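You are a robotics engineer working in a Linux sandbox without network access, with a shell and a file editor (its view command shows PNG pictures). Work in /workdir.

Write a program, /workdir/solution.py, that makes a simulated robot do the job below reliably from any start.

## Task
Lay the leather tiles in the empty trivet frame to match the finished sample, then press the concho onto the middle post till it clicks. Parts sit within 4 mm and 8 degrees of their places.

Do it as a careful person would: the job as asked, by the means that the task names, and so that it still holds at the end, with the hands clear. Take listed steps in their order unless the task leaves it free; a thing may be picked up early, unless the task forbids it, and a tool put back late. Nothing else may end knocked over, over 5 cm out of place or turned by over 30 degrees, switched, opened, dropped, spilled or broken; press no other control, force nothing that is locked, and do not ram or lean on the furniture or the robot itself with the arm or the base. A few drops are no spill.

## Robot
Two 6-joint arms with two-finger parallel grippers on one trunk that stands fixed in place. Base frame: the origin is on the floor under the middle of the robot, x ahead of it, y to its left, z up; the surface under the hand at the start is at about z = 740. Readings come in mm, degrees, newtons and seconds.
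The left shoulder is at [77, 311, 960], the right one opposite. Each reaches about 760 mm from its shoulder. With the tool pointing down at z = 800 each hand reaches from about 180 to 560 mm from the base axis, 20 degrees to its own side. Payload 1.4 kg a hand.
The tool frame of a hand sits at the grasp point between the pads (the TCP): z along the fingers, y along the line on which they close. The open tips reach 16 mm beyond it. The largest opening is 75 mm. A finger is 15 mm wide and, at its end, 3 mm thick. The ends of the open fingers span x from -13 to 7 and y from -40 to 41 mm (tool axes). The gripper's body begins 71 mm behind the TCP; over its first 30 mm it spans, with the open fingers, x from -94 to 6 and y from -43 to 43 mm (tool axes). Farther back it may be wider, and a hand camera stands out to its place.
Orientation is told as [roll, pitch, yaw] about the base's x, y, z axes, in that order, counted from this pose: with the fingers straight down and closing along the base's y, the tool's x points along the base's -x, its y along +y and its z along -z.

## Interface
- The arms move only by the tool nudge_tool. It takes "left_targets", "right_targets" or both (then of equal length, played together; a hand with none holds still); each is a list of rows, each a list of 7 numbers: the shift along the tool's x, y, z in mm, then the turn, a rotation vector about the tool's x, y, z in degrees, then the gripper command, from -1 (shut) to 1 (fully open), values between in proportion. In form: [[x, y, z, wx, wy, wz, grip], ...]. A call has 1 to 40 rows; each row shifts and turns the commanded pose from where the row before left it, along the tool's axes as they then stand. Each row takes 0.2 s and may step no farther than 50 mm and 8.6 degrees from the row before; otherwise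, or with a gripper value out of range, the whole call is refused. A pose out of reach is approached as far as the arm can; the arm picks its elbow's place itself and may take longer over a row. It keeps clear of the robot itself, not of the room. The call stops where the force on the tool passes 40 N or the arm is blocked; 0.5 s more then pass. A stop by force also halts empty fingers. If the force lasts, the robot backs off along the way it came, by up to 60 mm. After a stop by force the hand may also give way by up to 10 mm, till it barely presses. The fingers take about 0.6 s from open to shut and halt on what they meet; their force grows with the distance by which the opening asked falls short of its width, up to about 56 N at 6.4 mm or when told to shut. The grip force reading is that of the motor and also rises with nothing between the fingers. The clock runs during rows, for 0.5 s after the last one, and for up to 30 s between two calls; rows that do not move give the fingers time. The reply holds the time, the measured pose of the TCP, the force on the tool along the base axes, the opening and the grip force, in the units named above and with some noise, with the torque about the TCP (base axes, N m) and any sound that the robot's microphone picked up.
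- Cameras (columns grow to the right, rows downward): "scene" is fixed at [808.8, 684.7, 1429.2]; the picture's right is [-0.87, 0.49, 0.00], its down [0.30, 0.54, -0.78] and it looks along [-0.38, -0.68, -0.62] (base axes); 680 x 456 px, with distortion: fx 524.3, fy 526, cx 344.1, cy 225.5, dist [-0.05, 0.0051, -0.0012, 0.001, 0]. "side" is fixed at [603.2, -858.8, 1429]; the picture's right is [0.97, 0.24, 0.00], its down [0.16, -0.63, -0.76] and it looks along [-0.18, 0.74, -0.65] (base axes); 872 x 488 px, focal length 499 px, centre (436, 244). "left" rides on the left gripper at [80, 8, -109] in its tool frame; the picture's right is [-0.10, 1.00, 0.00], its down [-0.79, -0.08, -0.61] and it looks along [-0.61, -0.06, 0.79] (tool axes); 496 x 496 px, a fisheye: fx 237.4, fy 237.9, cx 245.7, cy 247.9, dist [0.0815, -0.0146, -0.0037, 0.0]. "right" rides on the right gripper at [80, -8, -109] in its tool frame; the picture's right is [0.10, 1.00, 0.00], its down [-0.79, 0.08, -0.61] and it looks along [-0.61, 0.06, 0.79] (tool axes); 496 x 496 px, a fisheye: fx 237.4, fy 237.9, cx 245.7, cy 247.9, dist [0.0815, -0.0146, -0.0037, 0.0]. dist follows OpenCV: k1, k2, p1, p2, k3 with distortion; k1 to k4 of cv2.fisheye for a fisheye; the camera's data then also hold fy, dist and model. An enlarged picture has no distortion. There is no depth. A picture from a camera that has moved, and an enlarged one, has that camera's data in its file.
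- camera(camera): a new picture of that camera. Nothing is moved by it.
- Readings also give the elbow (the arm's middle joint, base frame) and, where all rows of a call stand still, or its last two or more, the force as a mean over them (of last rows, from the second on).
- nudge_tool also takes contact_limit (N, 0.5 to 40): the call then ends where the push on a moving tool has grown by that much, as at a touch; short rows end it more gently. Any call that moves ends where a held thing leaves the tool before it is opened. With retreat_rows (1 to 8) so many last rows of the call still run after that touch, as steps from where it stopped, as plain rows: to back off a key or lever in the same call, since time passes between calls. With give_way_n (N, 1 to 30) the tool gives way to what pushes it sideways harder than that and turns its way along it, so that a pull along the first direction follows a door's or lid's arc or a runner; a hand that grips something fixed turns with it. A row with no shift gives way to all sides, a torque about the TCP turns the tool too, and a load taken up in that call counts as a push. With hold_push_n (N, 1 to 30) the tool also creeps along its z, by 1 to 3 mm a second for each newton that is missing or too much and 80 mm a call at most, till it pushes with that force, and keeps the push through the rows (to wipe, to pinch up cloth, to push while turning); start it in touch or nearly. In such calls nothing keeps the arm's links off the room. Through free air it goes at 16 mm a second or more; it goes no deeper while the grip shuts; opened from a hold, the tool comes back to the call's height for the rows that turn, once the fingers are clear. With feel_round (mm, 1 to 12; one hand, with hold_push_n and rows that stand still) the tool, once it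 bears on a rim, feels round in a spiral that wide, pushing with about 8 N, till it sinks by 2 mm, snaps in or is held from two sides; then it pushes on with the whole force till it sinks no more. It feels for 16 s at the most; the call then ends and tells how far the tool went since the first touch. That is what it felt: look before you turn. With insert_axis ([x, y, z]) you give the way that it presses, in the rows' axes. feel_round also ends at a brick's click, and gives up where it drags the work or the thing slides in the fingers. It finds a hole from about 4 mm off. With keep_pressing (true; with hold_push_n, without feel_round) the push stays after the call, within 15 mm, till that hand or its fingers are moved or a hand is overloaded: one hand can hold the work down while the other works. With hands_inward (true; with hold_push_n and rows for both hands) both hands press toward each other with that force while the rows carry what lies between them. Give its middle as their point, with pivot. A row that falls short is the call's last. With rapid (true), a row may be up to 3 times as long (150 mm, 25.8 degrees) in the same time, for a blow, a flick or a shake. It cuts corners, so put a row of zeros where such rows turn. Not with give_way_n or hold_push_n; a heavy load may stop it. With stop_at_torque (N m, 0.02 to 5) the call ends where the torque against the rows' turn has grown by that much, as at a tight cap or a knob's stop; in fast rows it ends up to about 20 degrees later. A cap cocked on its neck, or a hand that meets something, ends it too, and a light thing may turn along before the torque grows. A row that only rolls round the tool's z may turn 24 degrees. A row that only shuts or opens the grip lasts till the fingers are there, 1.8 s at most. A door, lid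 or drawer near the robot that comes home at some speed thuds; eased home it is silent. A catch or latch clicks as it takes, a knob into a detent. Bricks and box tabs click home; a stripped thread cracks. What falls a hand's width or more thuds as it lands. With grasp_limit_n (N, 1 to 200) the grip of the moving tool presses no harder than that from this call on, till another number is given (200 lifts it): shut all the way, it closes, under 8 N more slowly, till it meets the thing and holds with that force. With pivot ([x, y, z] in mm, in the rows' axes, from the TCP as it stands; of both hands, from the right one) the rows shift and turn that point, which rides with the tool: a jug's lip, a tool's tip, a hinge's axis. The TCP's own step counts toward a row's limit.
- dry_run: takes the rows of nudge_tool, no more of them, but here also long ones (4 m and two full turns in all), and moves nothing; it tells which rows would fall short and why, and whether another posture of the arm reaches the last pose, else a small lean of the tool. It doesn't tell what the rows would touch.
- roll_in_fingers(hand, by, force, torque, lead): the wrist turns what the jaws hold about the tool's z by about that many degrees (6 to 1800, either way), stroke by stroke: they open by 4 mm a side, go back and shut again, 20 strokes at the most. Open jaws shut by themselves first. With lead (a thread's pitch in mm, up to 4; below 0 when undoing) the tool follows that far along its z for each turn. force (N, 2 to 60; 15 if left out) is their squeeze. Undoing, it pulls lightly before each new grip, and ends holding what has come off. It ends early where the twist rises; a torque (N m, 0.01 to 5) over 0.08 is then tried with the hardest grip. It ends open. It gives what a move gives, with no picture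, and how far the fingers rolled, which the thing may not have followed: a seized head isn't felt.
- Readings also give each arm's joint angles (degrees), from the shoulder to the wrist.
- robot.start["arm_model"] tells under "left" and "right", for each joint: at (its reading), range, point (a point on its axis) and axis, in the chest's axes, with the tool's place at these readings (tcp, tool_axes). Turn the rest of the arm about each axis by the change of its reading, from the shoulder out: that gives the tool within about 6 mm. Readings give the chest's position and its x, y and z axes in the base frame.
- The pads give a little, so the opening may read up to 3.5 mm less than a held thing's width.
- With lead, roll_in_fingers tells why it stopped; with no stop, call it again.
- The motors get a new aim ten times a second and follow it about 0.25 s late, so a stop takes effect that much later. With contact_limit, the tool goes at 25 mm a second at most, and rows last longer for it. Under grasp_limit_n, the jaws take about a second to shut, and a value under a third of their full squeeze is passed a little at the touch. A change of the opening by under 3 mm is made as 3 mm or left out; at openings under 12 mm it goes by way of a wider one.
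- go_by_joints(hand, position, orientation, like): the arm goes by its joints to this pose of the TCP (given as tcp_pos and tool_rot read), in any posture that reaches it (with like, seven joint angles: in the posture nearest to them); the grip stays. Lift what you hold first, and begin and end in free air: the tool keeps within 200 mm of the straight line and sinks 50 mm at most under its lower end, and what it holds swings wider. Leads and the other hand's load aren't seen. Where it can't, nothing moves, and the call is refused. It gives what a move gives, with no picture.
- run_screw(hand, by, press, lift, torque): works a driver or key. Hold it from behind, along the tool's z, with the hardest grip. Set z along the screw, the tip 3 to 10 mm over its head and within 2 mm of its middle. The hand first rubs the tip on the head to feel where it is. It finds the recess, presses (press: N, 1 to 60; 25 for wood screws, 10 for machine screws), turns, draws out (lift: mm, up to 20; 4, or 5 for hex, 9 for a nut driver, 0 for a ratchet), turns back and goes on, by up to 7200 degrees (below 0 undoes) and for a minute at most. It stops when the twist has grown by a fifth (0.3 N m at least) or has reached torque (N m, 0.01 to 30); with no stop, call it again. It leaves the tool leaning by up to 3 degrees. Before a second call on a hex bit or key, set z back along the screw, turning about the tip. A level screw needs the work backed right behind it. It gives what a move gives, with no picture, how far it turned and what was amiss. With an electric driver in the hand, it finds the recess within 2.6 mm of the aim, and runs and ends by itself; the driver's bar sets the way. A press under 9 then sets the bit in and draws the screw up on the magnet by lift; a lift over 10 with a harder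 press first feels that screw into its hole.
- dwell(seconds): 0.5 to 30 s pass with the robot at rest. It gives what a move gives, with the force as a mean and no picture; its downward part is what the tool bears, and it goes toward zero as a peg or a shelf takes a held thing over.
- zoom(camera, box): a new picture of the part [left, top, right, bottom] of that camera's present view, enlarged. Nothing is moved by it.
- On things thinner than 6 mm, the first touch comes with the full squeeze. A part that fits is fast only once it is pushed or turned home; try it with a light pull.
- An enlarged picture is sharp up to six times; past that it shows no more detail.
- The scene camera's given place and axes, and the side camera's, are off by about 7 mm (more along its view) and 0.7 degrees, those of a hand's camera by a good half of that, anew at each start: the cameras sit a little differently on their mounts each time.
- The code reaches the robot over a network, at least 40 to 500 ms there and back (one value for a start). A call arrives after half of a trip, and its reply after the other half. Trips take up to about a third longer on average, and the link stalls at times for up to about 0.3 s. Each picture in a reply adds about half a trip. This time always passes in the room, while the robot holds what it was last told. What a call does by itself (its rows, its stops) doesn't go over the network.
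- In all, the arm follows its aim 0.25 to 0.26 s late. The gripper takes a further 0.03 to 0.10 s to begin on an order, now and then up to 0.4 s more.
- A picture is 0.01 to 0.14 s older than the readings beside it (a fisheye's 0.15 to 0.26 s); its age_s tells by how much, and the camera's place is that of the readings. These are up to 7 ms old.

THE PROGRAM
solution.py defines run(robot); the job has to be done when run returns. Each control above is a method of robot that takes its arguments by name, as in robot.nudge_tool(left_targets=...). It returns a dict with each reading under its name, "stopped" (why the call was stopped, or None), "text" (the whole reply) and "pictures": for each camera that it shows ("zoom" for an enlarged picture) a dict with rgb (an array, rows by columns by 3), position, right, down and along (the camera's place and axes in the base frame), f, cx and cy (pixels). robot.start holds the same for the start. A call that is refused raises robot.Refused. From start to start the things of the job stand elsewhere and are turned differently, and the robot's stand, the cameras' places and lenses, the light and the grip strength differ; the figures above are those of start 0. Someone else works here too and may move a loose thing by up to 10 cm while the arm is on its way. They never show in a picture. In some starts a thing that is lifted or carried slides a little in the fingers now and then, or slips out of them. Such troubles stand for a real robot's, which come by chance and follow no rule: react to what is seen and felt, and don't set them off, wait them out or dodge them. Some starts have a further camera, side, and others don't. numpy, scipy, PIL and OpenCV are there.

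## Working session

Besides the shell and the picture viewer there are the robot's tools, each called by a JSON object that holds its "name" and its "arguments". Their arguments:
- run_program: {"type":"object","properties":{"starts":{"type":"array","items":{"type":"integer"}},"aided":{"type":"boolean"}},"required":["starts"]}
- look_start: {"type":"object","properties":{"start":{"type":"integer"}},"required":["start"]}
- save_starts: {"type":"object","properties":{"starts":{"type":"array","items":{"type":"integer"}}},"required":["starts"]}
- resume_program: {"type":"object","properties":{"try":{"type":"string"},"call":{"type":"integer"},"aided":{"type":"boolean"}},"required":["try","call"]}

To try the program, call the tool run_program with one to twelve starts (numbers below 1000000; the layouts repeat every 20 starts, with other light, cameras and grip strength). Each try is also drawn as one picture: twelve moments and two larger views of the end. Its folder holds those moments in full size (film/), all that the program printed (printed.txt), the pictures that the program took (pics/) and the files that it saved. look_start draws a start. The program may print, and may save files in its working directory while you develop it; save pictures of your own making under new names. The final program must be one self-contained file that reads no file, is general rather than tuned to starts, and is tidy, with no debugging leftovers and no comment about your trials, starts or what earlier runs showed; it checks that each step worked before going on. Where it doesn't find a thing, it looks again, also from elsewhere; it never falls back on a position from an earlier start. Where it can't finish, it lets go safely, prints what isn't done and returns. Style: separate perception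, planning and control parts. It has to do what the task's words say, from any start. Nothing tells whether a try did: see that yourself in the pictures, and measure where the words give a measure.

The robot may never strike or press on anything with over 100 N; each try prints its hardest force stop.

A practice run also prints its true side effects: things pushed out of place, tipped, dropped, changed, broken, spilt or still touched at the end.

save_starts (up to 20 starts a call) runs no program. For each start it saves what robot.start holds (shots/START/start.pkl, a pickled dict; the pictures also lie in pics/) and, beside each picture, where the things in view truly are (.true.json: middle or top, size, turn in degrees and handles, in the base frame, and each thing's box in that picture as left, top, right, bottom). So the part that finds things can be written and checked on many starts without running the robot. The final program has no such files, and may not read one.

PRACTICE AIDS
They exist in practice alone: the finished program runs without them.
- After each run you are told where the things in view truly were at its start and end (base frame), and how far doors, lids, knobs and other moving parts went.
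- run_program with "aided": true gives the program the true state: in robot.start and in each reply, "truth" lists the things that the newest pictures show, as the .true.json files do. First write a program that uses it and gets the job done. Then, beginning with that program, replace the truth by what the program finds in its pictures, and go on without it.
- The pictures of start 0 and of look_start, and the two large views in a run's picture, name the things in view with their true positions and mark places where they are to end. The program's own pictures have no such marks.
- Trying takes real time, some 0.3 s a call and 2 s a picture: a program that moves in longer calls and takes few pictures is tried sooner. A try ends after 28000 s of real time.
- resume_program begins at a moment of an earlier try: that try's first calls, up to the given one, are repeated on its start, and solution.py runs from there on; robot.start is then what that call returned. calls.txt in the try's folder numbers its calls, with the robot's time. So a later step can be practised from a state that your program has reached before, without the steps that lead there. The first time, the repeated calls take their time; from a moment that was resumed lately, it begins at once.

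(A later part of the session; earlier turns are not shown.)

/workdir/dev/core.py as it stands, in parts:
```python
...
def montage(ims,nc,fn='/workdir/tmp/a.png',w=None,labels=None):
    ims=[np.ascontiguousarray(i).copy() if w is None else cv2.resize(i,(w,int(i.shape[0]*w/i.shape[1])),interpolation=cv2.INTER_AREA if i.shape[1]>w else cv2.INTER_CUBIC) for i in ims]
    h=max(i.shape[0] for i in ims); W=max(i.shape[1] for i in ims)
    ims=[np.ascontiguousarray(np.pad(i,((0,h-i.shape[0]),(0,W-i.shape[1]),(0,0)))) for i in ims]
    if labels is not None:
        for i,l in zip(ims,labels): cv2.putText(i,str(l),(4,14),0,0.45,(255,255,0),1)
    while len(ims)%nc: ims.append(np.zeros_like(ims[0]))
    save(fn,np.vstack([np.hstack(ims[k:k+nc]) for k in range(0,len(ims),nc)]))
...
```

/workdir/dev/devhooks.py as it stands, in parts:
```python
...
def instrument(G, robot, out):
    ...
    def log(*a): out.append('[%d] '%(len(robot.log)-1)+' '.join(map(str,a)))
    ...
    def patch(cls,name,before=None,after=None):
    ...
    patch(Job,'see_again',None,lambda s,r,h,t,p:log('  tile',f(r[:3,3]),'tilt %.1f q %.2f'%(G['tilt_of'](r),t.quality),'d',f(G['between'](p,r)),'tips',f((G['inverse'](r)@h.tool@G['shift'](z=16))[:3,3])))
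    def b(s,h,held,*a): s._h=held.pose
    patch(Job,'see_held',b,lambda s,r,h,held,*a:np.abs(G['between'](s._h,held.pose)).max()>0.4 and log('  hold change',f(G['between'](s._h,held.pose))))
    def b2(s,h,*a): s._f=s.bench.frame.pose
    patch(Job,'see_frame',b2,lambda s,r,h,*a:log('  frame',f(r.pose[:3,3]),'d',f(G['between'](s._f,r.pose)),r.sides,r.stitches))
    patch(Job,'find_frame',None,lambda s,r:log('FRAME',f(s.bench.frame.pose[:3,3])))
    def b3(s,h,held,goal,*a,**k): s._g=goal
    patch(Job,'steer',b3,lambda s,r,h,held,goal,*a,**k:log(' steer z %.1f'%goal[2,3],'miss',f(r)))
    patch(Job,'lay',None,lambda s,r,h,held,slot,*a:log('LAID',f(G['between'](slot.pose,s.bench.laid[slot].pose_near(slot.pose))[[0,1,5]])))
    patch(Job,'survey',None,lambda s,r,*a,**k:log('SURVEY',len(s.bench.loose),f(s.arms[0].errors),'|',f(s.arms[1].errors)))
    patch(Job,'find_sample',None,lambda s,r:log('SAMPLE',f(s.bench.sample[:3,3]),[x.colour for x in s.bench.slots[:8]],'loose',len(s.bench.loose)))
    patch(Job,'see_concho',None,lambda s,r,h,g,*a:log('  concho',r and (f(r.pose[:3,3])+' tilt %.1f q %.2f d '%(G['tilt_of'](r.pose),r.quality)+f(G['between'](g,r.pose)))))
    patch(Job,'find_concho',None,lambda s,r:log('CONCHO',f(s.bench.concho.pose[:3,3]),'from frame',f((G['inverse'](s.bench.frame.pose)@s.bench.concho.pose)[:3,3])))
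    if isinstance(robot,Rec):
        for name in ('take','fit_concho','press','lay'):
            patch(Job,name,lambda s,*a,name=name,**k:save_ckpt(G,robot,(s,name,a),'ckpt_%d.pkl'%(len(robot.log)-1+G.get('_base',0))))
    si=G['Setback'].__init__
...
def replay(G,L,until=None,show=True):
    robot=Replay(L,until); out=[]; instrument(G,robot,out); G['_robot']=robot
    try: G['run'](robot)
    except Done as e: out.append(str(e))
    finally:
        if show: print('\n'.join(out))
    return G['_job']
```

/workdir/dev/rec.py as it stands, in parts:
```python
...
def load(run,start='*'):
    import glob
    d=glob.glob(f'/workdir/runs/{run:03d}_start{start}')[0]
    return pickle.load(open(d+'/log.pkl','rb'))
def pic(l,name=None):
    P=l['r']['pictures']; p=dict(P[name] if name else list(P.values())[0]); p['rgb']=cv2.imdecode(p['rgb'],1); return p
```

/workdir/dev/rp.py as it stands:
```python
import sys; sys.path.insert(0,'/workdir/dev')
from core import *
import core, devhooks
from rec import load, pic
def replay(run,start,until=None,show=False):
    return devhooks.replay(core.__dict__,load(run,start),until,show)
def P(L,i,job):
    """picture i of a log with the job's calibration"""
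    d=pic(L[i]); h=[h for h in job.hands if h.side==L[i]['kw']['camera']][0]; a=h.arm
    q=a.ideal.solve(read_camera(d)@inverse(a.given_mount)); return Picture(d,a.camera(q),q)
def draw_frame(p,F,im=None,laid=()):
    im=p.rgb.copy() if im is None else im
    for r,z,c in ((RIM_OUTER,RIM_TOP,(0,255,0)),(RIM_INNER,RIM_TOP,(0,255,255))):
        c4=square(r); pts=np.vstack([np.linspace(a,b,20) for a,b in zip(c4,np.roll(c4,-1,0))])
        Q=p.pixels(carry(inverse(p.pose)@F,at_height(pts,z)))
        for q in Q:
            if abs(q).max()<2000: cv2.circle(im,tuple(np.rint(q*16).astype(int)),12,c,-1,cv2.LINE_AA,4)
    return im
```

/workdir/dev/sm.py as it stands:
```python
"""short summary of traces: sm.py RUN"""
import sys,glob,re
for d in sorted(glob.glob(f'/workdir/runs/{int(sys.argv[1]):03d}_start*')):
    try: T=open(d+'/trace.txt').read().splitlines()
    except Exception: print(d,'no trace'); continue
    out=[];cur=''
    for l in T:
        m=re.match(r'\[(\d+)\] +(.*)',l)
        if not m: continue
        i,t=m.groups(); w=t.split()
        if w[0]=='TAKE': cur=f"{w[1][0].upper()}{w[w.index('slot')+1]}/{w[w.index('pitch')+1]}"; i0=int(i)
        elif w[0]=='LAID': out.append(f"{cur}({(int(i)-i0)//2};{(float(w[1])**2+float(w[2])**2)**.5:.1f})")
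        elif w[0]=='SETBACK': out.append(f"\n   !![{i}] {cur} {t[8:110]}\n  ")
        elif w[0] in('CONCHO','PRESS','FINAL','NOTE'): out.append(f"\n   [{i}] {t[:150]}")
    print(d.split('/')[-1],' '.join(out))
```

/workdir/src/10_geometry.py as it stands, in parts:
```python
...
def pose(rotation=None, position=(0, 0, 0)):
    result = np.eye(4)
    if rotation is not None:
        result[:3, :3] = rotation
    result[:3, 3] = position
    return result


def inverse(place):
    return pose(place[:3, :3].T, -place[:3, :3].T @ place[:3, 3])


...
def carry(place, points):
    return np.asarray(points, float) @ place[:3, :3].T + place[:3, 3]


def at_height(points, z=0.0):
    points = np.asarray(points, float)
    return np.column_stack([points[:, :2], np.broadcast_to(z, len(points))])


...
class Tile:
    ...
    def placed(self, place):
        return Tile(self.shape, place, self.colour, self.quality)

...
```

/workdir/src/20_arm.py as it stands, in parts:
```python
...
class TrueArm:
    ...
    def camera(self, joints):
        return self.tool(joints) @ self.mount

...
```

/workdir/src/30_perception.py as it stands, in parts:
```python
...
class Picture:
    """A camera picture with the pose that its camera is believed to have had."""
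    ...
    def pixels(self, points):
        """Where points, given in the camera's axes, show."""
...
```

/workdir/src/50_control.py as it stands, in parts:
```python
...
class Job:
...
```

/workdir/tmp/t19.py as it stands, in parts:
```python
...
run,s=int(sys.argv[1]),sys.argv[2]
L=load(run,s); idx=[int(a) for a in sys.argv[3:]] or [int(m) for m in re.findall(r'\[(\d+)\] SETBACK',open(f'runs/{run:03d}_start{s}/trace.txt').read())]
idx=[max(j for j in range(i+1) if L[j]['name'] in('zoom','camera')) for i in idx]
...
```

{"name": "run_program", "arguments": {"starts": [0,3,15,8], "aided": true}}

```text
start 0: the program ran to its end; ended at 836 s after 569 calls; force stops 0; side effects: none; picture: runs/013_start0/film.png
truly, at the start (base frame, mm): leather diamond tile middle [299.0, 48.0, 754.0], turned -132.0 degrees; leather diamond tile middle [350.0, -290.0, 754.0], turned -82.0 degrees; leather diamond tile middle [429.0, -285.0, 754.0], turned -84.0 degrees; leather diamond tile middle [534.0, 151.0, 754.0], turned -3.0 degrees; leather diamond tile middle [309.0, 293.0, 754.0], turned -63.0 degrees; leather diamond tile middle [572.0, -478.0, 754.0], turned 152.0 degrees; leather diamond tile middle [613.0, 82.0, 754.0], turned 78.0 degrees; leather diamond tile middle [321.0, -504.0, 754.0], turned -59.0 degrees; leather triangle tile middle [345.0, 195.0, 754.0], turned 6.0 degrees; leather triangle tile middle [481.0, 58.0, 754.0], turned 14.0 degrees; leather triangle tile middle [282.0, -196.0, 754.0], turned 170.0 degrees; leather triangle tile middle [512.0, -360.0, 754.0], turned -19.0 degrees; leather square tile middle [575.0, 250.0, 754.0], turned -27.0 degrees; leather square tile middle [429.0, 237.0, 754.0], turned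 80.0 degrees; leather square tile middle [265.0, -290.0, 754.0], turned -45.0 degrees; leather square tile middle [350.0, -405.0, 754.0], turned -44.0 degrees
truly, at the end (base frame, mm): leather diamond tile middle [388.0, -120.0, 762.0], turned -158.0 degrees; leather diamond tile middle [409.0, -143.0, 762.0], turned 67.0 degrees; leather diamond tile middle [463.0, -89.0, 762.0], turned -157.0 degrees; leather diamond tile middle [443.0, -66.0, 762.0], turned -112.0 degrees; leather diamond tile middle [409.0, -66.0, 762.0], turned -67.0 degrees; leather diamond tile middle [389.0, -89.0, 762.0], turned 158.0 degrees; leather diamond tile middle [441.0, -143.0, 762.0], turned 113.0 degrees; leather diamond tile middle [463.0, -120.0, 762.0], turned -22.0 degrees; leather triangle tile middle [424.0, -43.0, 762.0], turned 90.0 degrees; leather triangle tile middle [487.0, -103.0, 762.0], turned 0.0 degrees; leather triangle tile middle [363.0, -106.0, 762.0], turned -179.0 degrees; leather triangle tile middle [425.0, -167.0, 762.0], turned -90.0 degrees; leather square tile middle [480.0, -51.0, 762.0], turned -45.0 degrees; leather square tile middle [371.0, -51.0, 762.0], turned 45.0 degrees; leather square tile middle [479.0, -159.0, 762.0], turned -45.0 degrees; leather square tile middle [371.0, -158.0, 762.0], turned 135.0 degrees
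the tile does not sink into the frame
the diamond is not seen in the fingers
the square is not seen in the fingers
Traceback (most recent call last):
  File "/workdir/dev/devhooks.py", line 63, in run
    else: inner(robot)
          ~~~~~^^^^^^^
  File "solution.py", line 1603, in run
    Job(robot).run()
    ~~~~~~~~~~~~~~^^
  File "solution.py", line 1596, in run
    self.lay_tiles()
    ~~~~~~~~~~~~~~^^
  File "solution.py", line 1572, in lay_tiles
    raise Setback('no tile can be taken')
<run_path>.Setback: no tile can be taken

calls 570 real 431 s

start 3: the program ran to its end; ended at 676 s after 503 calls; force stops 0; side effects: none; picture: runs/013_start3/film.png
truly, at the start (base frame, mm): leather diamond tile middle [391.0, 373.0, 754.0], turned 147.0 degrees; leather diamond tile middle [300.0, -237.0, 754.0], turned 46.0 degrees; leather diamond tile middle [299.0, -152.0, 754.0], turned 175.0 degrees; leather diamond tile middle [487.0, 160.0, 754.0], turned 45.0 degrees; leather diamond tile middle [238.0, 307.0, 754.0], turned 105.0 degrees; leather diamond tile middle [441.0, -237.0, 754.0], turned 86.0 degrees; leather diamond tile middle [376.0, 141.0, 754.0], turned -52.0 degrees; leather diamond tile middle [215.0, -305.0, 754.0], turned -84.0 degrees; leather triangle tile middle [371.0, 283.0, 754.0], turned -99.0 degrees; leather triangle tile middle [469.0, 252.0, 754.0], turned 82.0 degrees; leather triangle tile middle [363.0, -389.0, 754.0], turned -164.0 degrees; leather triangle tile middle [450.0, -359.0, 754.0], turned -29.0 degrees; leather square tile middle [536.0, 362.0, 754.0], turned 14.0 degrees; leather square tile middle [275.0, 152.0, 754.0], turned 47.0 degrees; leather square tile middle [445.0, -147.0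, 754.0], turned -179.0 degrees; leather square tile middle [290.0, -355.0, 754.0], turned -77.0 degrees
truly, at the end (base frame, mm): leather diamond tile middle [338.0, -20.0, 762.0], turned -157.0 degrees; leather diamond tile middle [359.0, -43.0, 762.0], turned 68.0 degrees; leather diamond tile middle [391.0, -43.0, 762.0], turned 112.0 degrees; leather diamond tile middle [337.0, 12.0, 762.0], turned -22.0 degrees; leather diamond tile middle [414.0, 11.0, 762.0], turned -157.0 degrees; leather diamond tile middle [412.0, -20.0, 762.0], turned -23.0 degrees; leather diamond tile middle [358.0, 34.0, 762.0], turned -68.0 degrees; leather diamond tile middle [215.0, -305.0, 754.0], turned -84.0 degrees; leather triangle tile middle [313.0, -5.0, 762.0], turned 180.0 degrees; leather triangle tile middle [375.0, 55.0, 762.0], turned 90.0 degrees; leather triangle tile middle [436.0, -5.0, 762.0], turned 0.0 degrees; leather triangle tile middle [375.0, -65.0, 762.0], turned -90.0 degrees; leather square tile middle [321.0, 49.0, 762.0], turned -45.0 degrees; leather square tile middle [429.0, 49.0, 762.0], turned 45.0 degrees; leather square tile middle [321.0, -58.0, 762.0], turned -45.0 degrees; leather square tile middle [429.0, -58.0, 762.0], turned -44.0 degrees
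the fingers do not get to the tile
Traceback (most recent call last):
  File "/workdir/dev/devhooks.py", line 63, in run
    else: inner(robot)
          ~~~~~^^^^^^^
  File "solution.py", line 1603, in run
    Job(robot).run()
    ~~~~~~~~~~~~~~^^
  File "solution.py", line 1596, in run
    self.lay_tiles()
    ~~~~~~~~~~~~~~^^
  File "solution.py", line 1572, in lay_tiles
    raise Setback('no tile can be taken')
<run_path>.Setback: no tile can be taken

calls 504 real 370 s

start 15: the program ran to its end; ended at 857 s after 607 calls; force stops 0; side effects: none; picture: runs/013_start15/film.png
truly, at the start (base frame, mm): leather diamond tile middle [314.0, 197.0, 754.0], turned 44.0 degrees; leather diamond tile middle [296.0, -40.0, 754.0], turned 89.0 degrees; leather diamond tile middle [356.0, -354.0, 754.0], turned -61.0 degrees; leather diamond tile middle [431.0, 448.0, 754.0], turned -142.0 degrees; leather diamond tile middle [265.0, 345.0, 754.0], turned -94.0 degrees; leather diamond tile middle [508.0, -264.0, 754.0], turned 36.0 degrees; leather diamond tile middle [611.0, 205.0, 754.0], turned 166.0 degrees; leather diamond tile middle [357.0, -133.0, 754.0], turned -80.0 degrees; leather triangle tile middle [503.0, 338.0, 754.0], turned -22.0 degrees; leather triangle tile middle [395.0, 222.0, 754.0], turned 161.0 degrees; leather triangle tile middle [429.0, -120.0, 754.0], turned -98.0 degrees; leather triangle tile middle [526.0, -354.0, 754.0], turned 166.0 degrees; leather square tile middle [532.0, 434.0, 754.0], turned -152.0 degrees; leather square tile middle [416.0, 342.0, 754.0], turned -80.0 degrees; leather square tile middle [265.0, -140.0, 754.0], turned -45.0 degrees; leather square tile middle [350.0, -255.0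, 754.0], turned -44.0 degrees
truly, at the end (base frame, mm): leather diamond tile middle [410.0, 83.0, 762.0], turned -68.0 degrees; leather diamond tile middle [442.0, 84.0, 762.0], turned 67.0 degrees; leather diamond tile middle [440.0, 6.0, 762.0], turned 113.0 degrees; leather diamond tile middle [463.0, 28.0, 762.0], turned 159.0 degrees; leather diamond tile middle [386.0, 28.0, 762.0], turned 22.0 degrees; leather diamond tile middle [409.0, 7.0, 762.0], turned 67.0 degrees; leather diamond tile middle [462.0, 61.0, 762.0], turned -157.0 degrees; leather diamond tile middle [388.0, 60.0, 762.0], turned 157.0 degrees; leather triangle tile middle [363.0, 45.0, 762.0], turned 180.0 degrees; leather triangle tile middle [486.0, 45.0, 762.0], turned 0.0 degrees; leather triangle tile middle [425.0, -17.0, 762.0], turned -90.0 degrees; leather triangle tile middle [425.0, 106.0, 762.0], turned 90.0 degrees; leather square tile middle [479.0, 99.0, 762.0], turned 45.0 degrees; leather square tile middle [372.0, 99.0, 762.0], turned -135.0 degrees; leather square tile middle [478.0, -9.0, 762.0], turned -134.0 degrees; leather square tile middle [371.0, -9.0, 762.0], turned 45.0 degrees
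the fingers do not get to the tile
calls 608 real 461 s

start 8: the program ran to its end; ended at 982 s after 627 calls; force stops 0; side effects: none; picture: runs/013_start8/film.png
truly, at the start (base frame, mm): leather diamond tile middle [378.0, 201.0, 754.0], turned -24.0 degrees; leather diamond tile middle [374.0, -103.0, 754.0], turned -75.0 degrees; leather diamond tile middle [592.0, -314.0, 754.0], turned 87.0 degrees; leather diamond tile middle [424.0, 312.0, 754.0], turned 95.0 degrees; leather diamond tile middle [338.0, 429.0, 754.0], turned 149.0 degrees; leather diamond tile middle [282.0, -25.0, 754.0], turned -84.0 degrees; leather diamond tile middle [477.0, 210.0, 754.0], turned -147.0 degrees; leather diamond tile middle [265.0, -255.0, 754.0], turned -84.0 degrees; leather triangle tile middle [481.0, 406.0, 754.0], turned -2.0 degrees; leather triangle tile middle [580.0, 195.0, 754.0], turned 3.0 degrees; leather triangle tile middle [499.0, -116.0, 754.0], turned -30.0 degrees; leather triangle tile middle [493.0, -336.0, 754.0], turned -51.0 degrees; leather square tile middle [572.0, 337.0, 754.0], turned -136.0 degrees; leather square tile middle [265.0, 230.0, 754.0], turned -46.0 degrees; leather square tile middle [265.0, -140.0, 754.0], turned -45.0 degrees; leather square tile middle [431.0, -216.0, 754.0], turned -32.0 degrees
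truly, at the end (base frame, mm): leather diamond tile middle [463.0, 61.0, 762.0], turned 24.0 degrees; leather diamond tile middle [388.0, 61.0, 762.0], turned 158.0 degrees; leather diamond tile middle [439.0, 8.0, 762.0], turned -68.0 degrees; leather diamond tile middle [443.0, 85.0, 762.0], turned 68.0 degrees; leather diamond tile middle [408.0, 86.0, 762.0], turned 113.0 degrees; leather diamond tile middle [408.0, 8.0, 762.0], turned -113.0 degrees; leather diamond tile middle [385.0, 29.0, 762.0], turned 22.0 degrees; leather diamond tile middle [462.0, 30.0, 762.0], turned 158.0 degrees; leather triangle tile middle [425.0, 107.0, 762.0], turned 90.0 degrees; leather triangle tile middle [363.0, 46.0, 762.0], turned -180.0 degrees; leather triangle tile middle [486.0, 45.0, 762.0], turned 0.0 degrees; leather triangle tile middle [424.0, -16.0, 762.0], turned -93.0 degrees; leather square tile middle [480.0, 100.0, 762.0], turned -134.0 degrees; leather square tile middle [371.0, 98.0, 762.0], turned -45.0 degrees; leather square tile middle [370.0, -9.0, 762.0], turned -45.0 degrees; leather square tile middle [478.0, -9.0, 762.0], turned 45.0 degrees
the tile does not lie in its place
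the right hand stopped: stopped in row 26 (right hand): the held thing left the tool; the commanded pose is now the measured one
the diamond has moved
the tile does not lie in its place
calls 628 real 505 s
```

```bash
cd /workdir && python dev/sm.py 13; ls runs/013_start15 | tr '\n' ' '; tail -3 runs/013_start15/calls.txt | cut -c1-200; grep -h concho runs/013_*/trace.txt; for s in 0 3 15 8; do echo == $s; grep -B7 SETBACK runs/013_start$s/trace.txt | grep -v ' frame ' | cut -c1-130| head -32; done
```

```text
013_start0 
   [89] CONCHO 253.1 -109.7 758.3 from frame -164.8 0.3 -9.8 R0/0(12;0.4) L1/20(15;0.6) L2/10(10;0.6) R3/20(17;0.9) 
   !![232] R4/10 the tile does not sink into the frame
   R4/10(12;0.5) R5/0(10;0.4) 
   !![296] L6/38 the diamond is not seen in the fingers
   R6/0(17;0.4) R7/0(16;0.7) 
   !![383] L8/20 the square is not seen in the fingers
   L9/0(14;0.9) R10/0(11;0.4) R11/0(10;0.7) R12/15(17;1.9) L13/10(11;1.2) R14/0(13;0.9) R15/0(12;0.3) 
   !![569] R15/0 no tile can be taken
  
013_start15 
   [90] CONCHO 246.5 44.9 758.5 from frame -166.1 0.4 -10.5 L0/20(17;1.1) L1/10(18;0.7) L2/0(13;0.3) R3/0(11;1.0) L4/10(16;2.7) R5/10(11;0.8) R6/0(19;1.0) L7/10(19;1.4) L8/0(18;1.1) L9/0(15;1.6) R10/0(14;0.8) R11/10(17;0.9) L12/0(19;0.6) 
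   !![519] R13/20 the fingers do not get to the tile
   R13/20(14;0.4) L14/0(15;0.8) R15/0(13;0.3)
013_start3 
   [89] CONCHO 195.4 -7.9 757.4 from frame -165.3 -2.2 -10.5 L0/0(17;1.0) L2/0(11;0.1) L3/0(15;0.6) L4/0(11;0.9) R5/0(10;0.3) R6/0(16;0.2) R7/0(14;0.5) 
   !![289] RRELAY/31 the fingers do not get to the tile
   L8/0(14;0.8) L9/0(13;0.7) R10/0(11;0.7) R11/0(15;0.9) R12/0(15;0.3) L13/0(13;1.4) L14/0(11;0.2) R15/0(13;1.4) 
   !![503] R15/0 no tile can be taken
  
013_start8 
   [93] CONCHO 262.8 41.9 758.4 from frame -167.1 0.2 -10.1 L0/0(15;0.9) L1/0(11;0.5) L2/0(14;0.7) R3/0(12;0.4) 
   !![228] L4/0 the tile does not lie in its place
   L4/0(12;1.8) 
   !![264] R5/0 the right hand stopped: stopped in row 26 (right hand): the held thing left the tool; the commanded po
   
   !![270] R5/0 the diamond has moved
   
   !![306] R5/0 the tile does not lie in its place
   R5/10(11;1.1) R6/15(18;1.0) L7/10(14;0.3) L8/0(13;0.2) L9/0(17;1.1) R10/0(10;1.1) R11/10(14;0.5) R12/20(15;0.5) L13/0(12;0.0) L14/15(15;0.4) R15/0(17;1.0)
calls.txt ckpt_101.pkl ckpt_124.pkl ckpt_133.pkl ckpt_160.pkl ckpt_167.pkl ckpt_186.pkl ckpt_194.pkl ckpt_208.pkl ckpt_216.pkl ckpt_240.pkl ckpt_248.pkl ckpt_263.pkl ckpt_272.pkl ckpt_301.pkl ckpt_309.pkl ckpt_340.pkl ckpt_353.pkl ckpt_376.pkl ckpt_385.pkl ckpt_406.pkl ckpt_414.pkl ckpt_435.pkl ckpt_442.pkl ckpt_469.pkl ckpt_477.pkl ckpt_508.pkl ckpt_519.pkl ckpt_528.pkl ckpt_548.pkl ckpt_556.pkl ckpt_579.pkl ckpt_591.pkl ckpt_606.pkl ckpt_90.pkl film film.png log.pkl pics printed.txt solution.py trace.txt 605 850.4 s nudge_tool
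606 850.6 s zoom
607 856.6 s nudge_tool
[89]   concho 253.1 -109.7 758.3 tilt 0.8 q 0.94 d 2.7 0.5 -3.7 0.6 0.5 -0.0
[90]   concho 246.5 44.9 758.5 tilt 0.2 q 0.95 d 2.4 -4.1 -3.5 0.2 0.1 -0.0
[89]   concho 195.4 -7.9 757.4 tilt 0.2 q 0.99 d 2.8 -0.8 -4.6 -0.2 -0.0 0.0
[93]   concho 262.8 41.9 758.4 tilt 0.5 q 0.96 d 1.1 -4.7 -3.6 0.4 0.1 0.0
== 0
[222]  steer z 8.7 miss 0.1 0.1 -0.5 -0.0 0.2 0.1
[232]  steer z 0.7 miss 0.3 0.3 1.8 0.0 -0.0 0.1
[232] SETBACK the tile does not sink into the frame
--
[283]   tile 613.6 74.1 762.2 tilt 0.3 q 0.93 d 3.0 1.4 3.7 -0.1 -0.4 0.0 tips -1.9 -2.6 16.8
[285]   tile 613.9 74.3 761.0 tilt 0.3 q 0.93 d -0.3 0.3 -1.2 -0.1 -0.0 0.1 tips 0.4 2.0 11.7
[287]   tile 613.5 74.4 761.3 tilt 0.3 q 0.93 d 0.0 -0.4 0.3 0.0 0.0 -0.1 tips -0.5 -0.1 8.1
[289]   tile 612.8 74.1 761.8 tilt 0.3 q 0.93 d 0.5 -0.6 0.5 -0.0 -0.0 -0.1 tips -0.7 -1.4 -5.1
[291]   tile 612.8 73.1 761.8 tilt 0.3 q 0.93 d 1.0 0.2 -0.0 -0.0 -0.0 -0.0 tips -1.3 -1.3 -4.0
[293]   tile 612.4 72.0 761.5 tilt 0.3 q 0.93 d 1.1 -0.1 -0.3 0.0 0.1 -0.1 tips -1.1 0.1 -1.7
[294]   held w 29.9 of 30.6 F 16.1
[296] SETBACK the diamond is not seen in the fingers
--
[370]   tile 573.1 246.8 759.3 tilt 0.3 q 1.00 d -1.1 3.1 -0.9 0.1 -0.1 0.1 tips -1.6 -3.0 23.6
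[372]   tile 573.1 247.1 759.4 tilt 0.3 q 1.00 d 0.0 0.3 0.1 -0.0 -0.0 0.1 tips 2.4 -2.0 5.7
[374]   tile 573.7 247.2 759.9 tilt 0.4 q 1.00 d 0.6 -0.1 0.5 -0.1 -0.1 -0.1 tips 0.7 -0.1 3.8
[376]   tile 573.2 246.0 759.8 tilt 0.4 q 1.00 d -0.8 -0.9 -0.1 0.1 0.0 -0.1 tips 0.6 0.9 5.3
[378]   tile 573.1 245.4 759.2 tilt 0.3 q 1.00 d -0.4 -0.6 -0.6 0.1 0.1 -0.0 tips 1.7 0.4 -1.5
[380]   tile 573.0 244.5 759.7 tilt 0.4 q 1.00 d -0.3 -0.8 0.5 -0.1 -0.1 -0.0 tips -0.3 1.0 -4.5
[381]   held w 43.2 of 43.8 F 16.5
[383] SETBACK the square is not seen in the fingers
--
[564]  steer z 8.7 miss 0.1 -0.7 -0.7 0.3 0.1 0.1
[566]  steer z 5.0 miss -0.1 0.9 -0.5 -0.1 0.0 0.1
[569] LAID -0.1 0.3 0.0
[569] SETBACK no tile can be taken
== 3
[279] LAID -0.5 0.1 -0.1
[279] TAKE right diamond teal 200 -308 760 pitch 31 slot RELAY cost 52
[281]   tile 196.7 -307.1 761.5 tilt 0.9 q 0.93 d -1.1 -2.9 1.2 -0.7 0.5 0.0 tips -1.0 1.4 19.4
[283]   tile 196.3 -307.5 761.1 tilt 0.9 q 0.93 d 0.4 -0.4 -0.4 0.2 0.3 -0.1 tips -0.2 0.2 4.6
[285]   tile 196.4 -307.4 761.1 tilt 1.4 q 0.93 d -0.1 0.1 0.0 -0.6 0.0 0.1 tips -0.8 -0.6 -2.7
[287]   tile 196.6 -307.0 760.9 tilt 0.6 q 0.93 d -0.4 0.3 -0.3 0.6 -0.7 0.2 tips -2.1 -1.2 -2.4
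[289]   tile 196.7 -307.3 760.5 tilt 0.5 q 0.93 d 0.3 0.1 -0.3 0.1 0.2 0.1 tips -2.9 -1.7 -2.5
[289] SETBACK the fingers do not get to the tile
--
[496]  steer z 8.7 miss -0.9 0.3 0.0 -0.0 0.1 -0.1
[498]  steer z 8.7 miss 0.5 -0.6 -0.4 -0.3 0.1 -0.1
[500]  steer z 6.3 miss 0.2 -0.1 -0.4 -0.1 0.3 -0.0
[503] LAID 1.4 0.2 0.1
[503] SETBACK no tile can be taken
== 15
[508] LAID 0.6 -0.0 -0.1
[508] TAKE right triangle  512 -356 760 pitch 20 slot 13 cost 14
[511]   tile 512.3 -352.9 760.1 tilt 0.6 q 0.90 d -0.8 3.3 -0.4 0.4 -0.5 0.2 tips 2.0 -5.0 19.9
[513]   tile 512.5 -352.0 760.5 tilt 0.4 q 0.90 d 0.0 0.9 0.4 -0.1 -0.1 0.1 tips 3.2 -0.7 5.6
[515]   tile 512.4 -351.9 760.0 tilt 0.5 q 0.90 d -0.2 0.1 -0.5 0.1 -0.0 0.0 tips 2.3 2.0 -0.5
[517]   tile 512.3 -353.8 759.9 tilt 0.5 q 0.90 d 0.3 -1.9 -0.1 -0.1 0.0 -0.2 tips 1.8 2.8 -3.3
[519]   tile 512.2 -354.3 759.7 tilt 0.5 q 0.90 d 0.0 -0.5 -0.2 0.1 -0.0 -0.1 tips 1.6 2.4 -4.8
[519] SETBACK the fingers do not get to the tile
== 8
[225]  steer z 4.8 miss -4.3 -1.9 0.6 -0.5 0.7 -0.2
[228] SETBACK the tile does not lie in its place
--
[255] LAID 0.1 -1.8 0.2
[255] TAKE right diamond teal 266 -258 761 pitch 0 slot 5 cost 4
[258]   tile 265.4 -259.2 759.8 tilt 0.4 q 0.93 d 0.9 -1.1 -0.8 -0.1 0.1 0.1 tips 0.3 1.6 21.7
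[260]   tile 265.4 -259.4 759.6 tilt 0.3 q 0.93 d 0.3 0.0 -0.2 0.0 0.0 -0.0 tips -0.1 -0.2 5.6
[262]   tile 265.6 -259.7 759.7 tilt 0.4 q 0.93 d 0.3 0.1 0.2 -0.0 0.1 -0.1 tips 0.0 0.4 -5.2
[263]   held w 30.1 of 30.6 F 16.4
[264] SETBACK the right hand stopped: stopped in row 26 (right hand): the held thing left the tool; the commanded pose is now the 
[268] TAKE right diamond teal 403 -108 761 pitch 0 slot 5 cost 4
[270] SETBACK the diamond has moved
--
[303]   hold change -0.0 -0.0 0.0 -0.4 -0.1 -0.0
[303]  steer z 3.2 miss -3.0 -0.9 1.3 -0.5 0.7 0.1
[306] SETBACK the tile does not lie in its place
```

```bash
cd /workdir && cat > dev/ps.py <<'E'
"""ps.py RUN START:IDX ... montage of the last picture up to each index"""
import sys; sys.path.insert(0,'/workdir/dev')
from rp import *
run=int(sys.argv[1]); ims=[];lab=[];C={}
for a in sys.argv[2:]:
    s,idx=a.split(':'); L=C.get(s) or load(run,s); C[s]=L
    for i in map(int,idx.split(',')):
        i=max(j for j in range(i+1) if L[j]['name'] in('zoom','camera')); ims.append(pic(L[i])['rgb']); lab.append(f'{s}:{i}')
montage(ims,min(len(ims),3 if len(ims)<7 else 4),w=496 if len(ims)<7 else 400,labels=lab)
E
python dev/ps.py 13 0:232,296,383 8:217,225,228,266,306; sed -n '/^\[204\]/,/^\[232\]/p' runs/013_start8/trace.txt | cut -c1-120 | grep -v '  tile'
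```

```text
[205]   held w 30.2 of 30.6 F 16.1
[207]   hold change 0.6 0.3 1.0 -0.5 -0.0 -0.1
[207]   frame 428.7 41.5 767.8 d -0.1 1.6 -0.8 0.3 0.3 0.2 [69 64 61 71] 69
[209]   frame 429.4 42.3 767.8 d 0.7 0.7 -0.0 0.1 -0.1 0.0 [59 59 59 71] 72
[209]  steer z 14.0 miss -0.6 -0.3 0.2 -0.1 -0.1 -0.1
[211]   frame 429.6 42.6 767.8 d 0.1 0.3 -0.0 0.0 0.0 0.0 [58 48 59 71] 74
[211]  steer z 8.7 miss 0.4 0.0 -0.1 -0.1 -0.3 -0.0
[213]   frame 429.5 42.6 767.5 d -0.1 -0.0 -0.3 -0.0 0.0 -0.0 [60 47 60 71] 74
[215]   frame 429.5 42.4 767.9 d 0.0 -0.2 0.4 0.0 -0.0 0.0 [60 50 59 71] 73
[215]  steer z 8.7 miss 0.3 0.5 -1.2 0.0 0.5 0.2
[217]   frame 428.2 40.8 767.5 d -1.2 -1.6 -0.4 0.1 -0.1 -0.2 [61 52 58 71] 73
[219]   frame 428.4 40.9 767.3 d 0.1 0.2 -0.2 -0.0 0.1 -0.1 [60 46 57 71] 62
[221]   frame 428.5 41.5 767.1 d 0.2 0.5 -0.2 -0.0 0.1 0.0 [58 40 58 71] 64
[223]   frame 429.1 42.2 767.0 d 0.6 0.8 -0.1 0.1 -0.1 0.1 [54 41 56 71] 60
[225]   frame 430.2 43.3 767.3 d 1.1 1.1 0.3 0.0 -0.0 0.2 [49 34 48 71] 58
[225]  steer z 4.8 miss -4.3 -1.9 0.6 -0.5 0.7 -0.2
[228]   frame 429.5 42.6 768.5 d -0.7 -0.7 1.2 -0.1 -0.0 -0.0 [70 80 58 71] 61
[228] SETBACK the tile does not lie in its place
[230] TAKE left diamond red 387 17 768 pitch 0 slot 4 cost 9
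```

View /workdir/tmp/a.png

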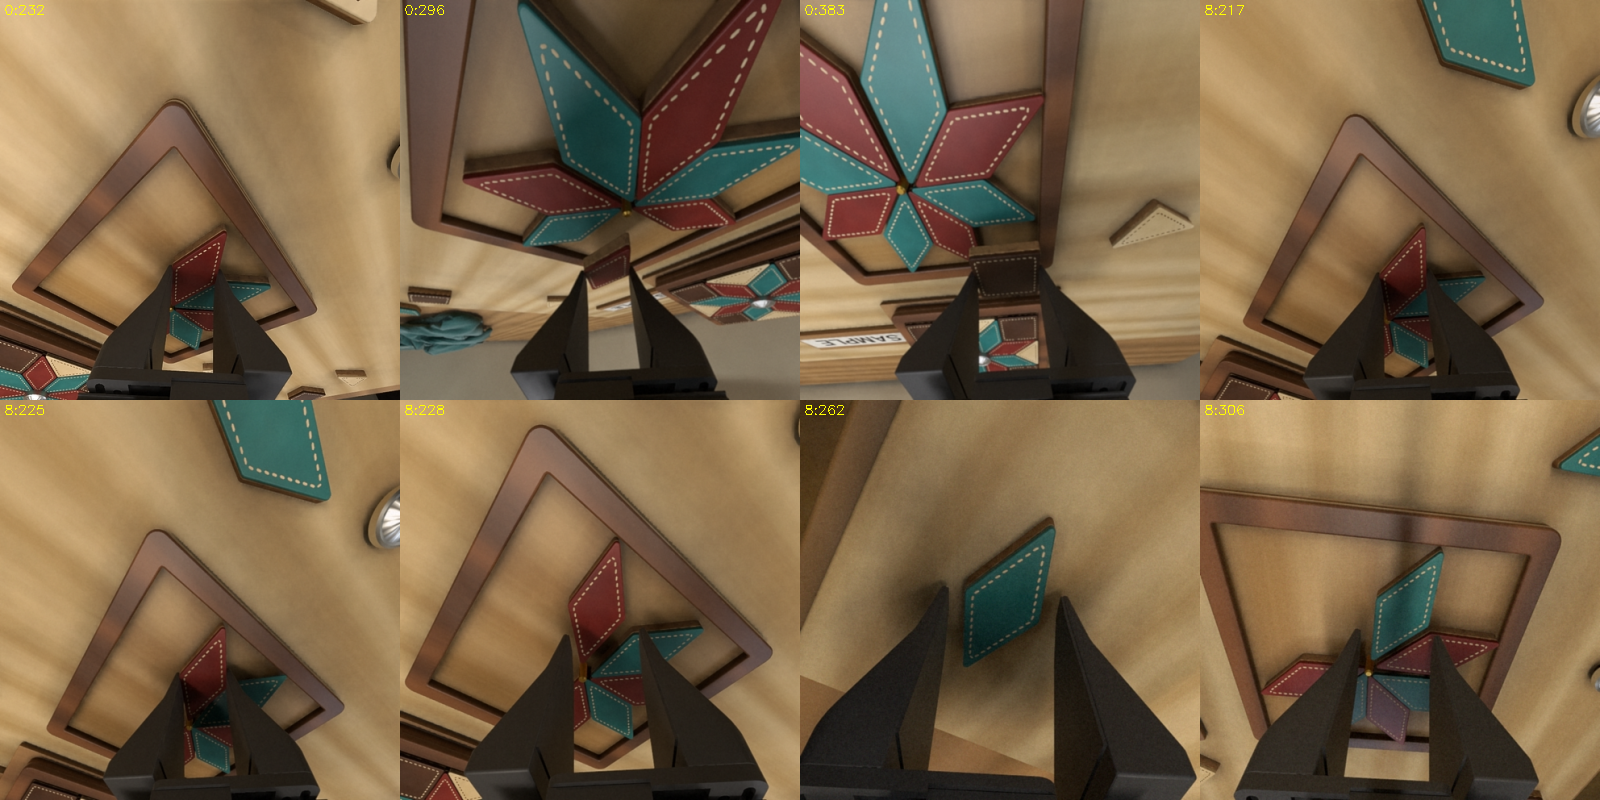

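```bash
cd /workdir && python - <<'E'
p='dev/devhooks.py'; s=open(p).read()
s=s.replace("    patch(Job,'lay',None","""    patch(Job,'see_over_frame',None,lambda s,r,h,held,*a:hasattr(s,'_g') and log('  miss',f(G['between'](s._g,r)),'lag',f(h.lag[:3]),'aim-read',f((h.aim-h.read)[:3,3]),'F',f(h.reply[h.side+'_contact_force'],0)))
    patch(Job,'lay',None""")
open(p,'w').write(s)
E
cat > dev/tr.py <<'E'
"""tr.py RUN START FROM TO: replays and prints the trace"""
import sys; sys.path.insert(0,'/workdir/dev')
from rp import *
import io,contextlib,re
run,s,a,b=int(sys.argv[1]),sys.argv[2],int(sys.argv[3]),int(sys.argv[4])
o=io.StringIO()
with contextlib.redirect_stdout(o): replay(run,s,b,True)
for l in o.getvalue().splitlines():
    m=re.match(r'\[(\d+)\]',l)
    if m and int(m[1])>=a: print(l[:150])
E
python dev/tr.py 13 8 207 304 | grep -v '  tile' | awk '{n=substr($1,2)+0; if(n<227||n>284) print}' | grep -v frame;  python dev/tr.py 13 0 220 232 | grep -v frame
```

```text
[207]   hold change 0.6 0.3 1.0 -0.5 -0.0 -0.1
[207]   miss 14.5 -32.5 18.9 -0.3 -0.6 44.7 lag -1.5 -0.6 -1.3 aim-read -1.5 -0.6 -1.3 F -1 0 0
[209]   miss -0.6 -0.3 0.2 -0.1 -0.1 -0.1 lag -1.6 -0.8 -1.4 aim-read -1.7 -0.8 -1.5 F 0 0 0
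[209]  steer z 14.0 miss -0.6 -0.3 0.2 -0.1 -0.1 -0.1
[211]   miss 0.4 0.0 -0.1 -0.1 -0.3 -0.0 lag -1.8 -0.9 -1.4 aim-read -2.1 -1.2 -1.4 F 0 0 0
[211]  steer z 8.7 miss 0.4 0.0 -0.1 -0.1 -0.3 -0.0
[213]   miss 0.9 -0.4 -0.7 -0.1 0.3 0.4 lag -2.4 -0.9 -0.9 aim-read -2.7 -0.9 -0.6 F -2 0 -1
[215]   miss 0.3 0.5 -1.2 0.0 0.5 0.2 lag -2.5 -1.2 -0.3 aim-read -2.6 -1.3 0.1 F 1 -0 -1
[215]  steer z 8.7 miss 0.3 0.5 -1.2 0.0 0.5 0.2
[217]   miss 0.1 0.4 2.4 -0.3 0.4 0.3 lag -2.0 -0.8 -1.0 aim-read -1.2 -0.2 -2.2 F 1 -0 4
[219]   miss -1.0 -0.4 2.1 -0.4 0.1 -0.0 lag -1.7 -0.6 -1.9 aim-read -1.3 -0.3 -3.1 F 0 0 3
[221]   miss -0.6 -1.0 1.8 -0.3 -0.0 -0.1 lag -1.7 -0.3 -2.5 aim-read -1.7 0.0 -3.5 F 1 0 5
[223]   miss -2.0 -1.6 1.6 -0.1 0.7 -0.1 lag -1.5 0.3 -3.1 aim-read -1.1 1.2 -3.9 F -0 0 5
[225]   miss -4.3 -1.9 0.6 -0.5 0.7 -0.2 lag -0.6 1.2 -3.4 aim-read 0.6 2.7 -4.0 F -1 -1 4
[225]  steer z 4.8 miss -4.3 -1.9 0.6 -0.5 0.7 -0.2
[285]   miss 0.5 -0.1 -0.9 0.4 0.1 0.0 lag 0.4 -0.9 -0.8 aim-read 0.2 -1.0 -0.5 F -1 -0 0
[285]  steer z 14.0 miss 0.5 -0.1 -0.9 0.4 0.1 0.0
[287]   miss -1.6 -0.3 -1.8 0.1 0.0 -0.1 lag 0.7 -0.4 -0.1 aim-read 1.3 0.4 1.0 F -1 -1 0
[289]   miss -0.3 -0.8 -0.4 0.0 -0.0 -0.1 lag 0.6 -0.3 -0.0 aim-read 0.4 -0.3 0.1 F -1 -1 -1
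[289]  steer z 8.7 miss -0.3 -0.8 -0.4 0.0 -0.0 -0.1
[291]   miss 0.1 -1.4 0.9 -0.3 -0.1 -0.1 lag -0.0 -0.5 -0.4 aim-read -0.4 -0.6 -0.6 F -1 -1 -0
[293]   miss -0.7 -0.2 -0.4 -0.1 0.2 -0.1 lag 0.0 -0.1 -0.2 aim-read 0.1 0.1 -0.2 F 0 0 1
[293]  steer z 8.7 miss -0.7 -0.2 -0.4 -0.1 0.2 -0.1
[295]   miss -0.9 -0.5 2.5 0.1 0.3 -0.0 lag -0.1 0.4 -1.1 aim-read -0.4 1.2 -2.4 F 1 -1 1
[297]   miss -3.9 -1.5 1.7 -0.4 0.5 -0.1 lag 0.1 1.6 -1.8 aim-read 0.4 3.5 -2.9 F 0 -0 2
[299]   miss -3.7 -1.3 1.7 -0.6 0.9 0.1 lag 0.3 2.9 -2.4 aim-read 0.6 4.8 -3.3 F 0 -1 2
[301]   miss -2.1 -0.8 2.0 0.1 0.7 0.1 lag 0.4 3.8 -3.0 aim-read 0.5 5.1 -4.0 F -1 -1 2
[303]   hold change -0.0 -0.0 0.0 -0.4 -0.1 -0.0
[303]   miss -3.0 -0.9 1.3 -0.5 0.7 0.1 lag 0.4 5.0 -3.6 aim-read 0.4 6.8 -4.4 F 1 -2 3
[303]  steer z 3.2 miss -3.0 -0.9 1.3 -0.5 0.7 0.1
[220]   miss 0.5 -0.7 -0.3 -0.0 0.1 -0.0 lag 1.2 0.7 -0.4 aim-read 0.9 0.9 -0.3 F -0 -0 0
[222]   miss 0.1 0.1 -0.5 -0.0 0.2 0.1 lag 1.3 0.6 -0.4 aim-read 1.4 0.5 -0.4 F -1 0 0
[222]  steer z 8.7 miss 0.1 0.1 -0.5 -0.0 0.2 0.1
[224]   miss 0.0 0.1 2.6 -0.0 0.1 0.1 lag 1.4 0.7 -1.1 aim-read 1.5 0.8 -2.2 F 0 -1 3
[226]   miss 0.1 0.2 2.3 0.1 0.0 0.1 lag 1.4 0.7 -2.0 aim-read 1.4 0.7 -3.4 F 1 -1 6
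[228]   miss 0.2 0.2 2.1 0.1 -0.0 0.1 lag 1.4 0.6 -2.8 aim-read 1.3 0.5 -3.9 F -0 -1 9
[230]   miss 0.3 0.2 1.9 0.1 -0.0 0.1 lag 1.3 0.5 -3.5 aim-read 1.3 0.4 -4.6 F -0 -0 12
[232]   miss 0.3 0.3 1.8 0.0 -0.0 0.1 lag 1.3 0.4 -4.2 aim-read 1.1 0.3 -5.3 F -1 -1 14
[232]  steer z 0.7 miss 0.3 0.3 1.8 0.0 -0.0 0.1
```

```bash
cd /workdir && cat > tmp/c6.py <<'E'
import sys; sys.path.insert(0,'/workdir/dev')
from rp import *
ims=[];lab=[]
G=core.__dict__
o=Job.see_over_frame; rec={}
def g(s,h,held):
    r=o(s,h,held); i=len(h.robot.log)-1
    rec[i]=(h.tool,h.arm.camera(h.joints),s.bench.frame.pose,[t.placed(t.pose) for t in s.bench.laid.values()],held.placed(held.pose),h.width,h.arm.errors[12:].copy()); return r
Job.see_over_frame=g
for s,idx in ((8,(215,217,225,295,297)),(0,(224,))):
    L=load(13,s); replay(13,s,max(idx)+1)
    for i in idx:
        T,C,F,laid,held,w,e=rec[i]; p=Picture(pic(L[i]),C)
        tips=carry(inverse(F)@T,[(x,y*(w/2+t),16) for y in(-1,1) for t in (0,3) for x in(-5,5)])
        print(s,i,'tips z',tips[:,2],'hold',held.pose[:3,3],e); print('  xy',tips[:,:2].round(1).tolist())
        im=cv2.resize(p.rgb,None,fx=4,fy=4,interpolation=cv2.INTER_CUBIC); im=np.clip(255*(im/255.)**0.6,0,255).astype(np.uint8)
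        for q in p.pixels(carry(inverse(C)@F,tips)): cv2.circle(im,tuple(np.rint(q*4+1.5).astype(int)),2,(0,255,0),-1)
        for t in laid:
            Q=p.pixels(carry(inverse(C)@F@t.pose,at_height(t.shape.border))); cv2.polylines(im,[np.rint(Q*4+1.5).astype(np.int32)],True,(255,0,255),1)
        c=np.rint(p.pixels(carry(inverse(C)@T,[0,0,16]))*4).astype(int); ims.append(im[c[1]-260:c[1]+260,c[0]-260:c[0]+260]); lab.append(f'{s}:{i}')
montage(ims,3,labels=lab)
E
python tmp/c6.py
```

```text
the tile does not lie in its place
the right hand stopped: stopped in row 26 (right hand): the held thing left the tool; the commanded pose is now the measured one
the diamond has moved
8 215 tips z [0.47 0.47 0.44 0.44 0.71 0.7  0.73 0.73] hold [-0.44  0.    9.06] [ 0.21 -0.47 -0.01]
  xy [[-24.4, -22.7], [-31.5, -29.8], [-22.3, -24.8], [-29.3, -31.9], [-45.9, -1.5], [-52.9, -8.5], [-48.0, 0.7], [-55.0, -6.4]]
8 217 tips z [0.11 0.09 0.11 0.09 0.16 0.14 0.17 0.15] hold [-0.41  0.01  9.02] [ 0.21 -0.47 -0.01]
  xy [[-24.5, -22.9], [-31.5, -30.0], [-22.4, -25.0], [-29.4, -32.1], [-46.0, -1.7], [-53.0, -8.8], [-48.1, 0.4], [-55.2, -6.7]]
8 225 tips z [-1.48 -1.36 -1.48 -1.37 -1.39 -1.28 -1.38 -1.27] hold [-0.55  0.01  9.24] [ 0.21 -0.47 -0.01]
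  xy [[-27.9, -27.0], [-35.0, -34.0], [-25.8, -29.1], [-32.9, -36.1], [-49.2, -5.6], [-56.3, -12.6], [-51.3, -3.4], [-58.4, -10.5]]
8 295 tips z [0.45 0.5  0.46 0.5  0.45 0.49 0.45 0.49] hold [ 0.79  0.21 10.71] [-0.27 -0.27  0.11]
  xy [[-0.6, -33.7], [-0.6, -43.7], [2.4, -33.7], [2.4, -43.7], [-30.7, -33.6], [-30.7, -43.6], [-33.7, -33.6], [-33.7, -43.6]]
8 297 tips z [-0.32 -0.17 -0.3  -0.15 -0.5  -0.36 -0.52 -0.38] hold [ 0.77  0.19 10.7 ] [-0.27 -0.27  0.11]
  xy [[-0.7, -36.9], [-0.8, -46.9], [2.3, -37.0], [2.2, -47.0], [-30.8, -36.8], [-30.9, -46.8], [-33.8, -36.8], [-33.9, -46.8]]
0 224 tips z [ 0.27 -1.51  0.27 -1.51  0.31 -1.48  0.31 -1.47] hold [ 0.13  0.1  12.01] [-0.21 -0.69  0.15]
  xy [[-23.7, -22.4], [-30.7, -29.3], [-21.6, -24.5], [-28.6, -31.5], [-44.8, -1.2], [-51.8, -8.2], [-47.0, 0.9], [-53.9, -6.1]]
```

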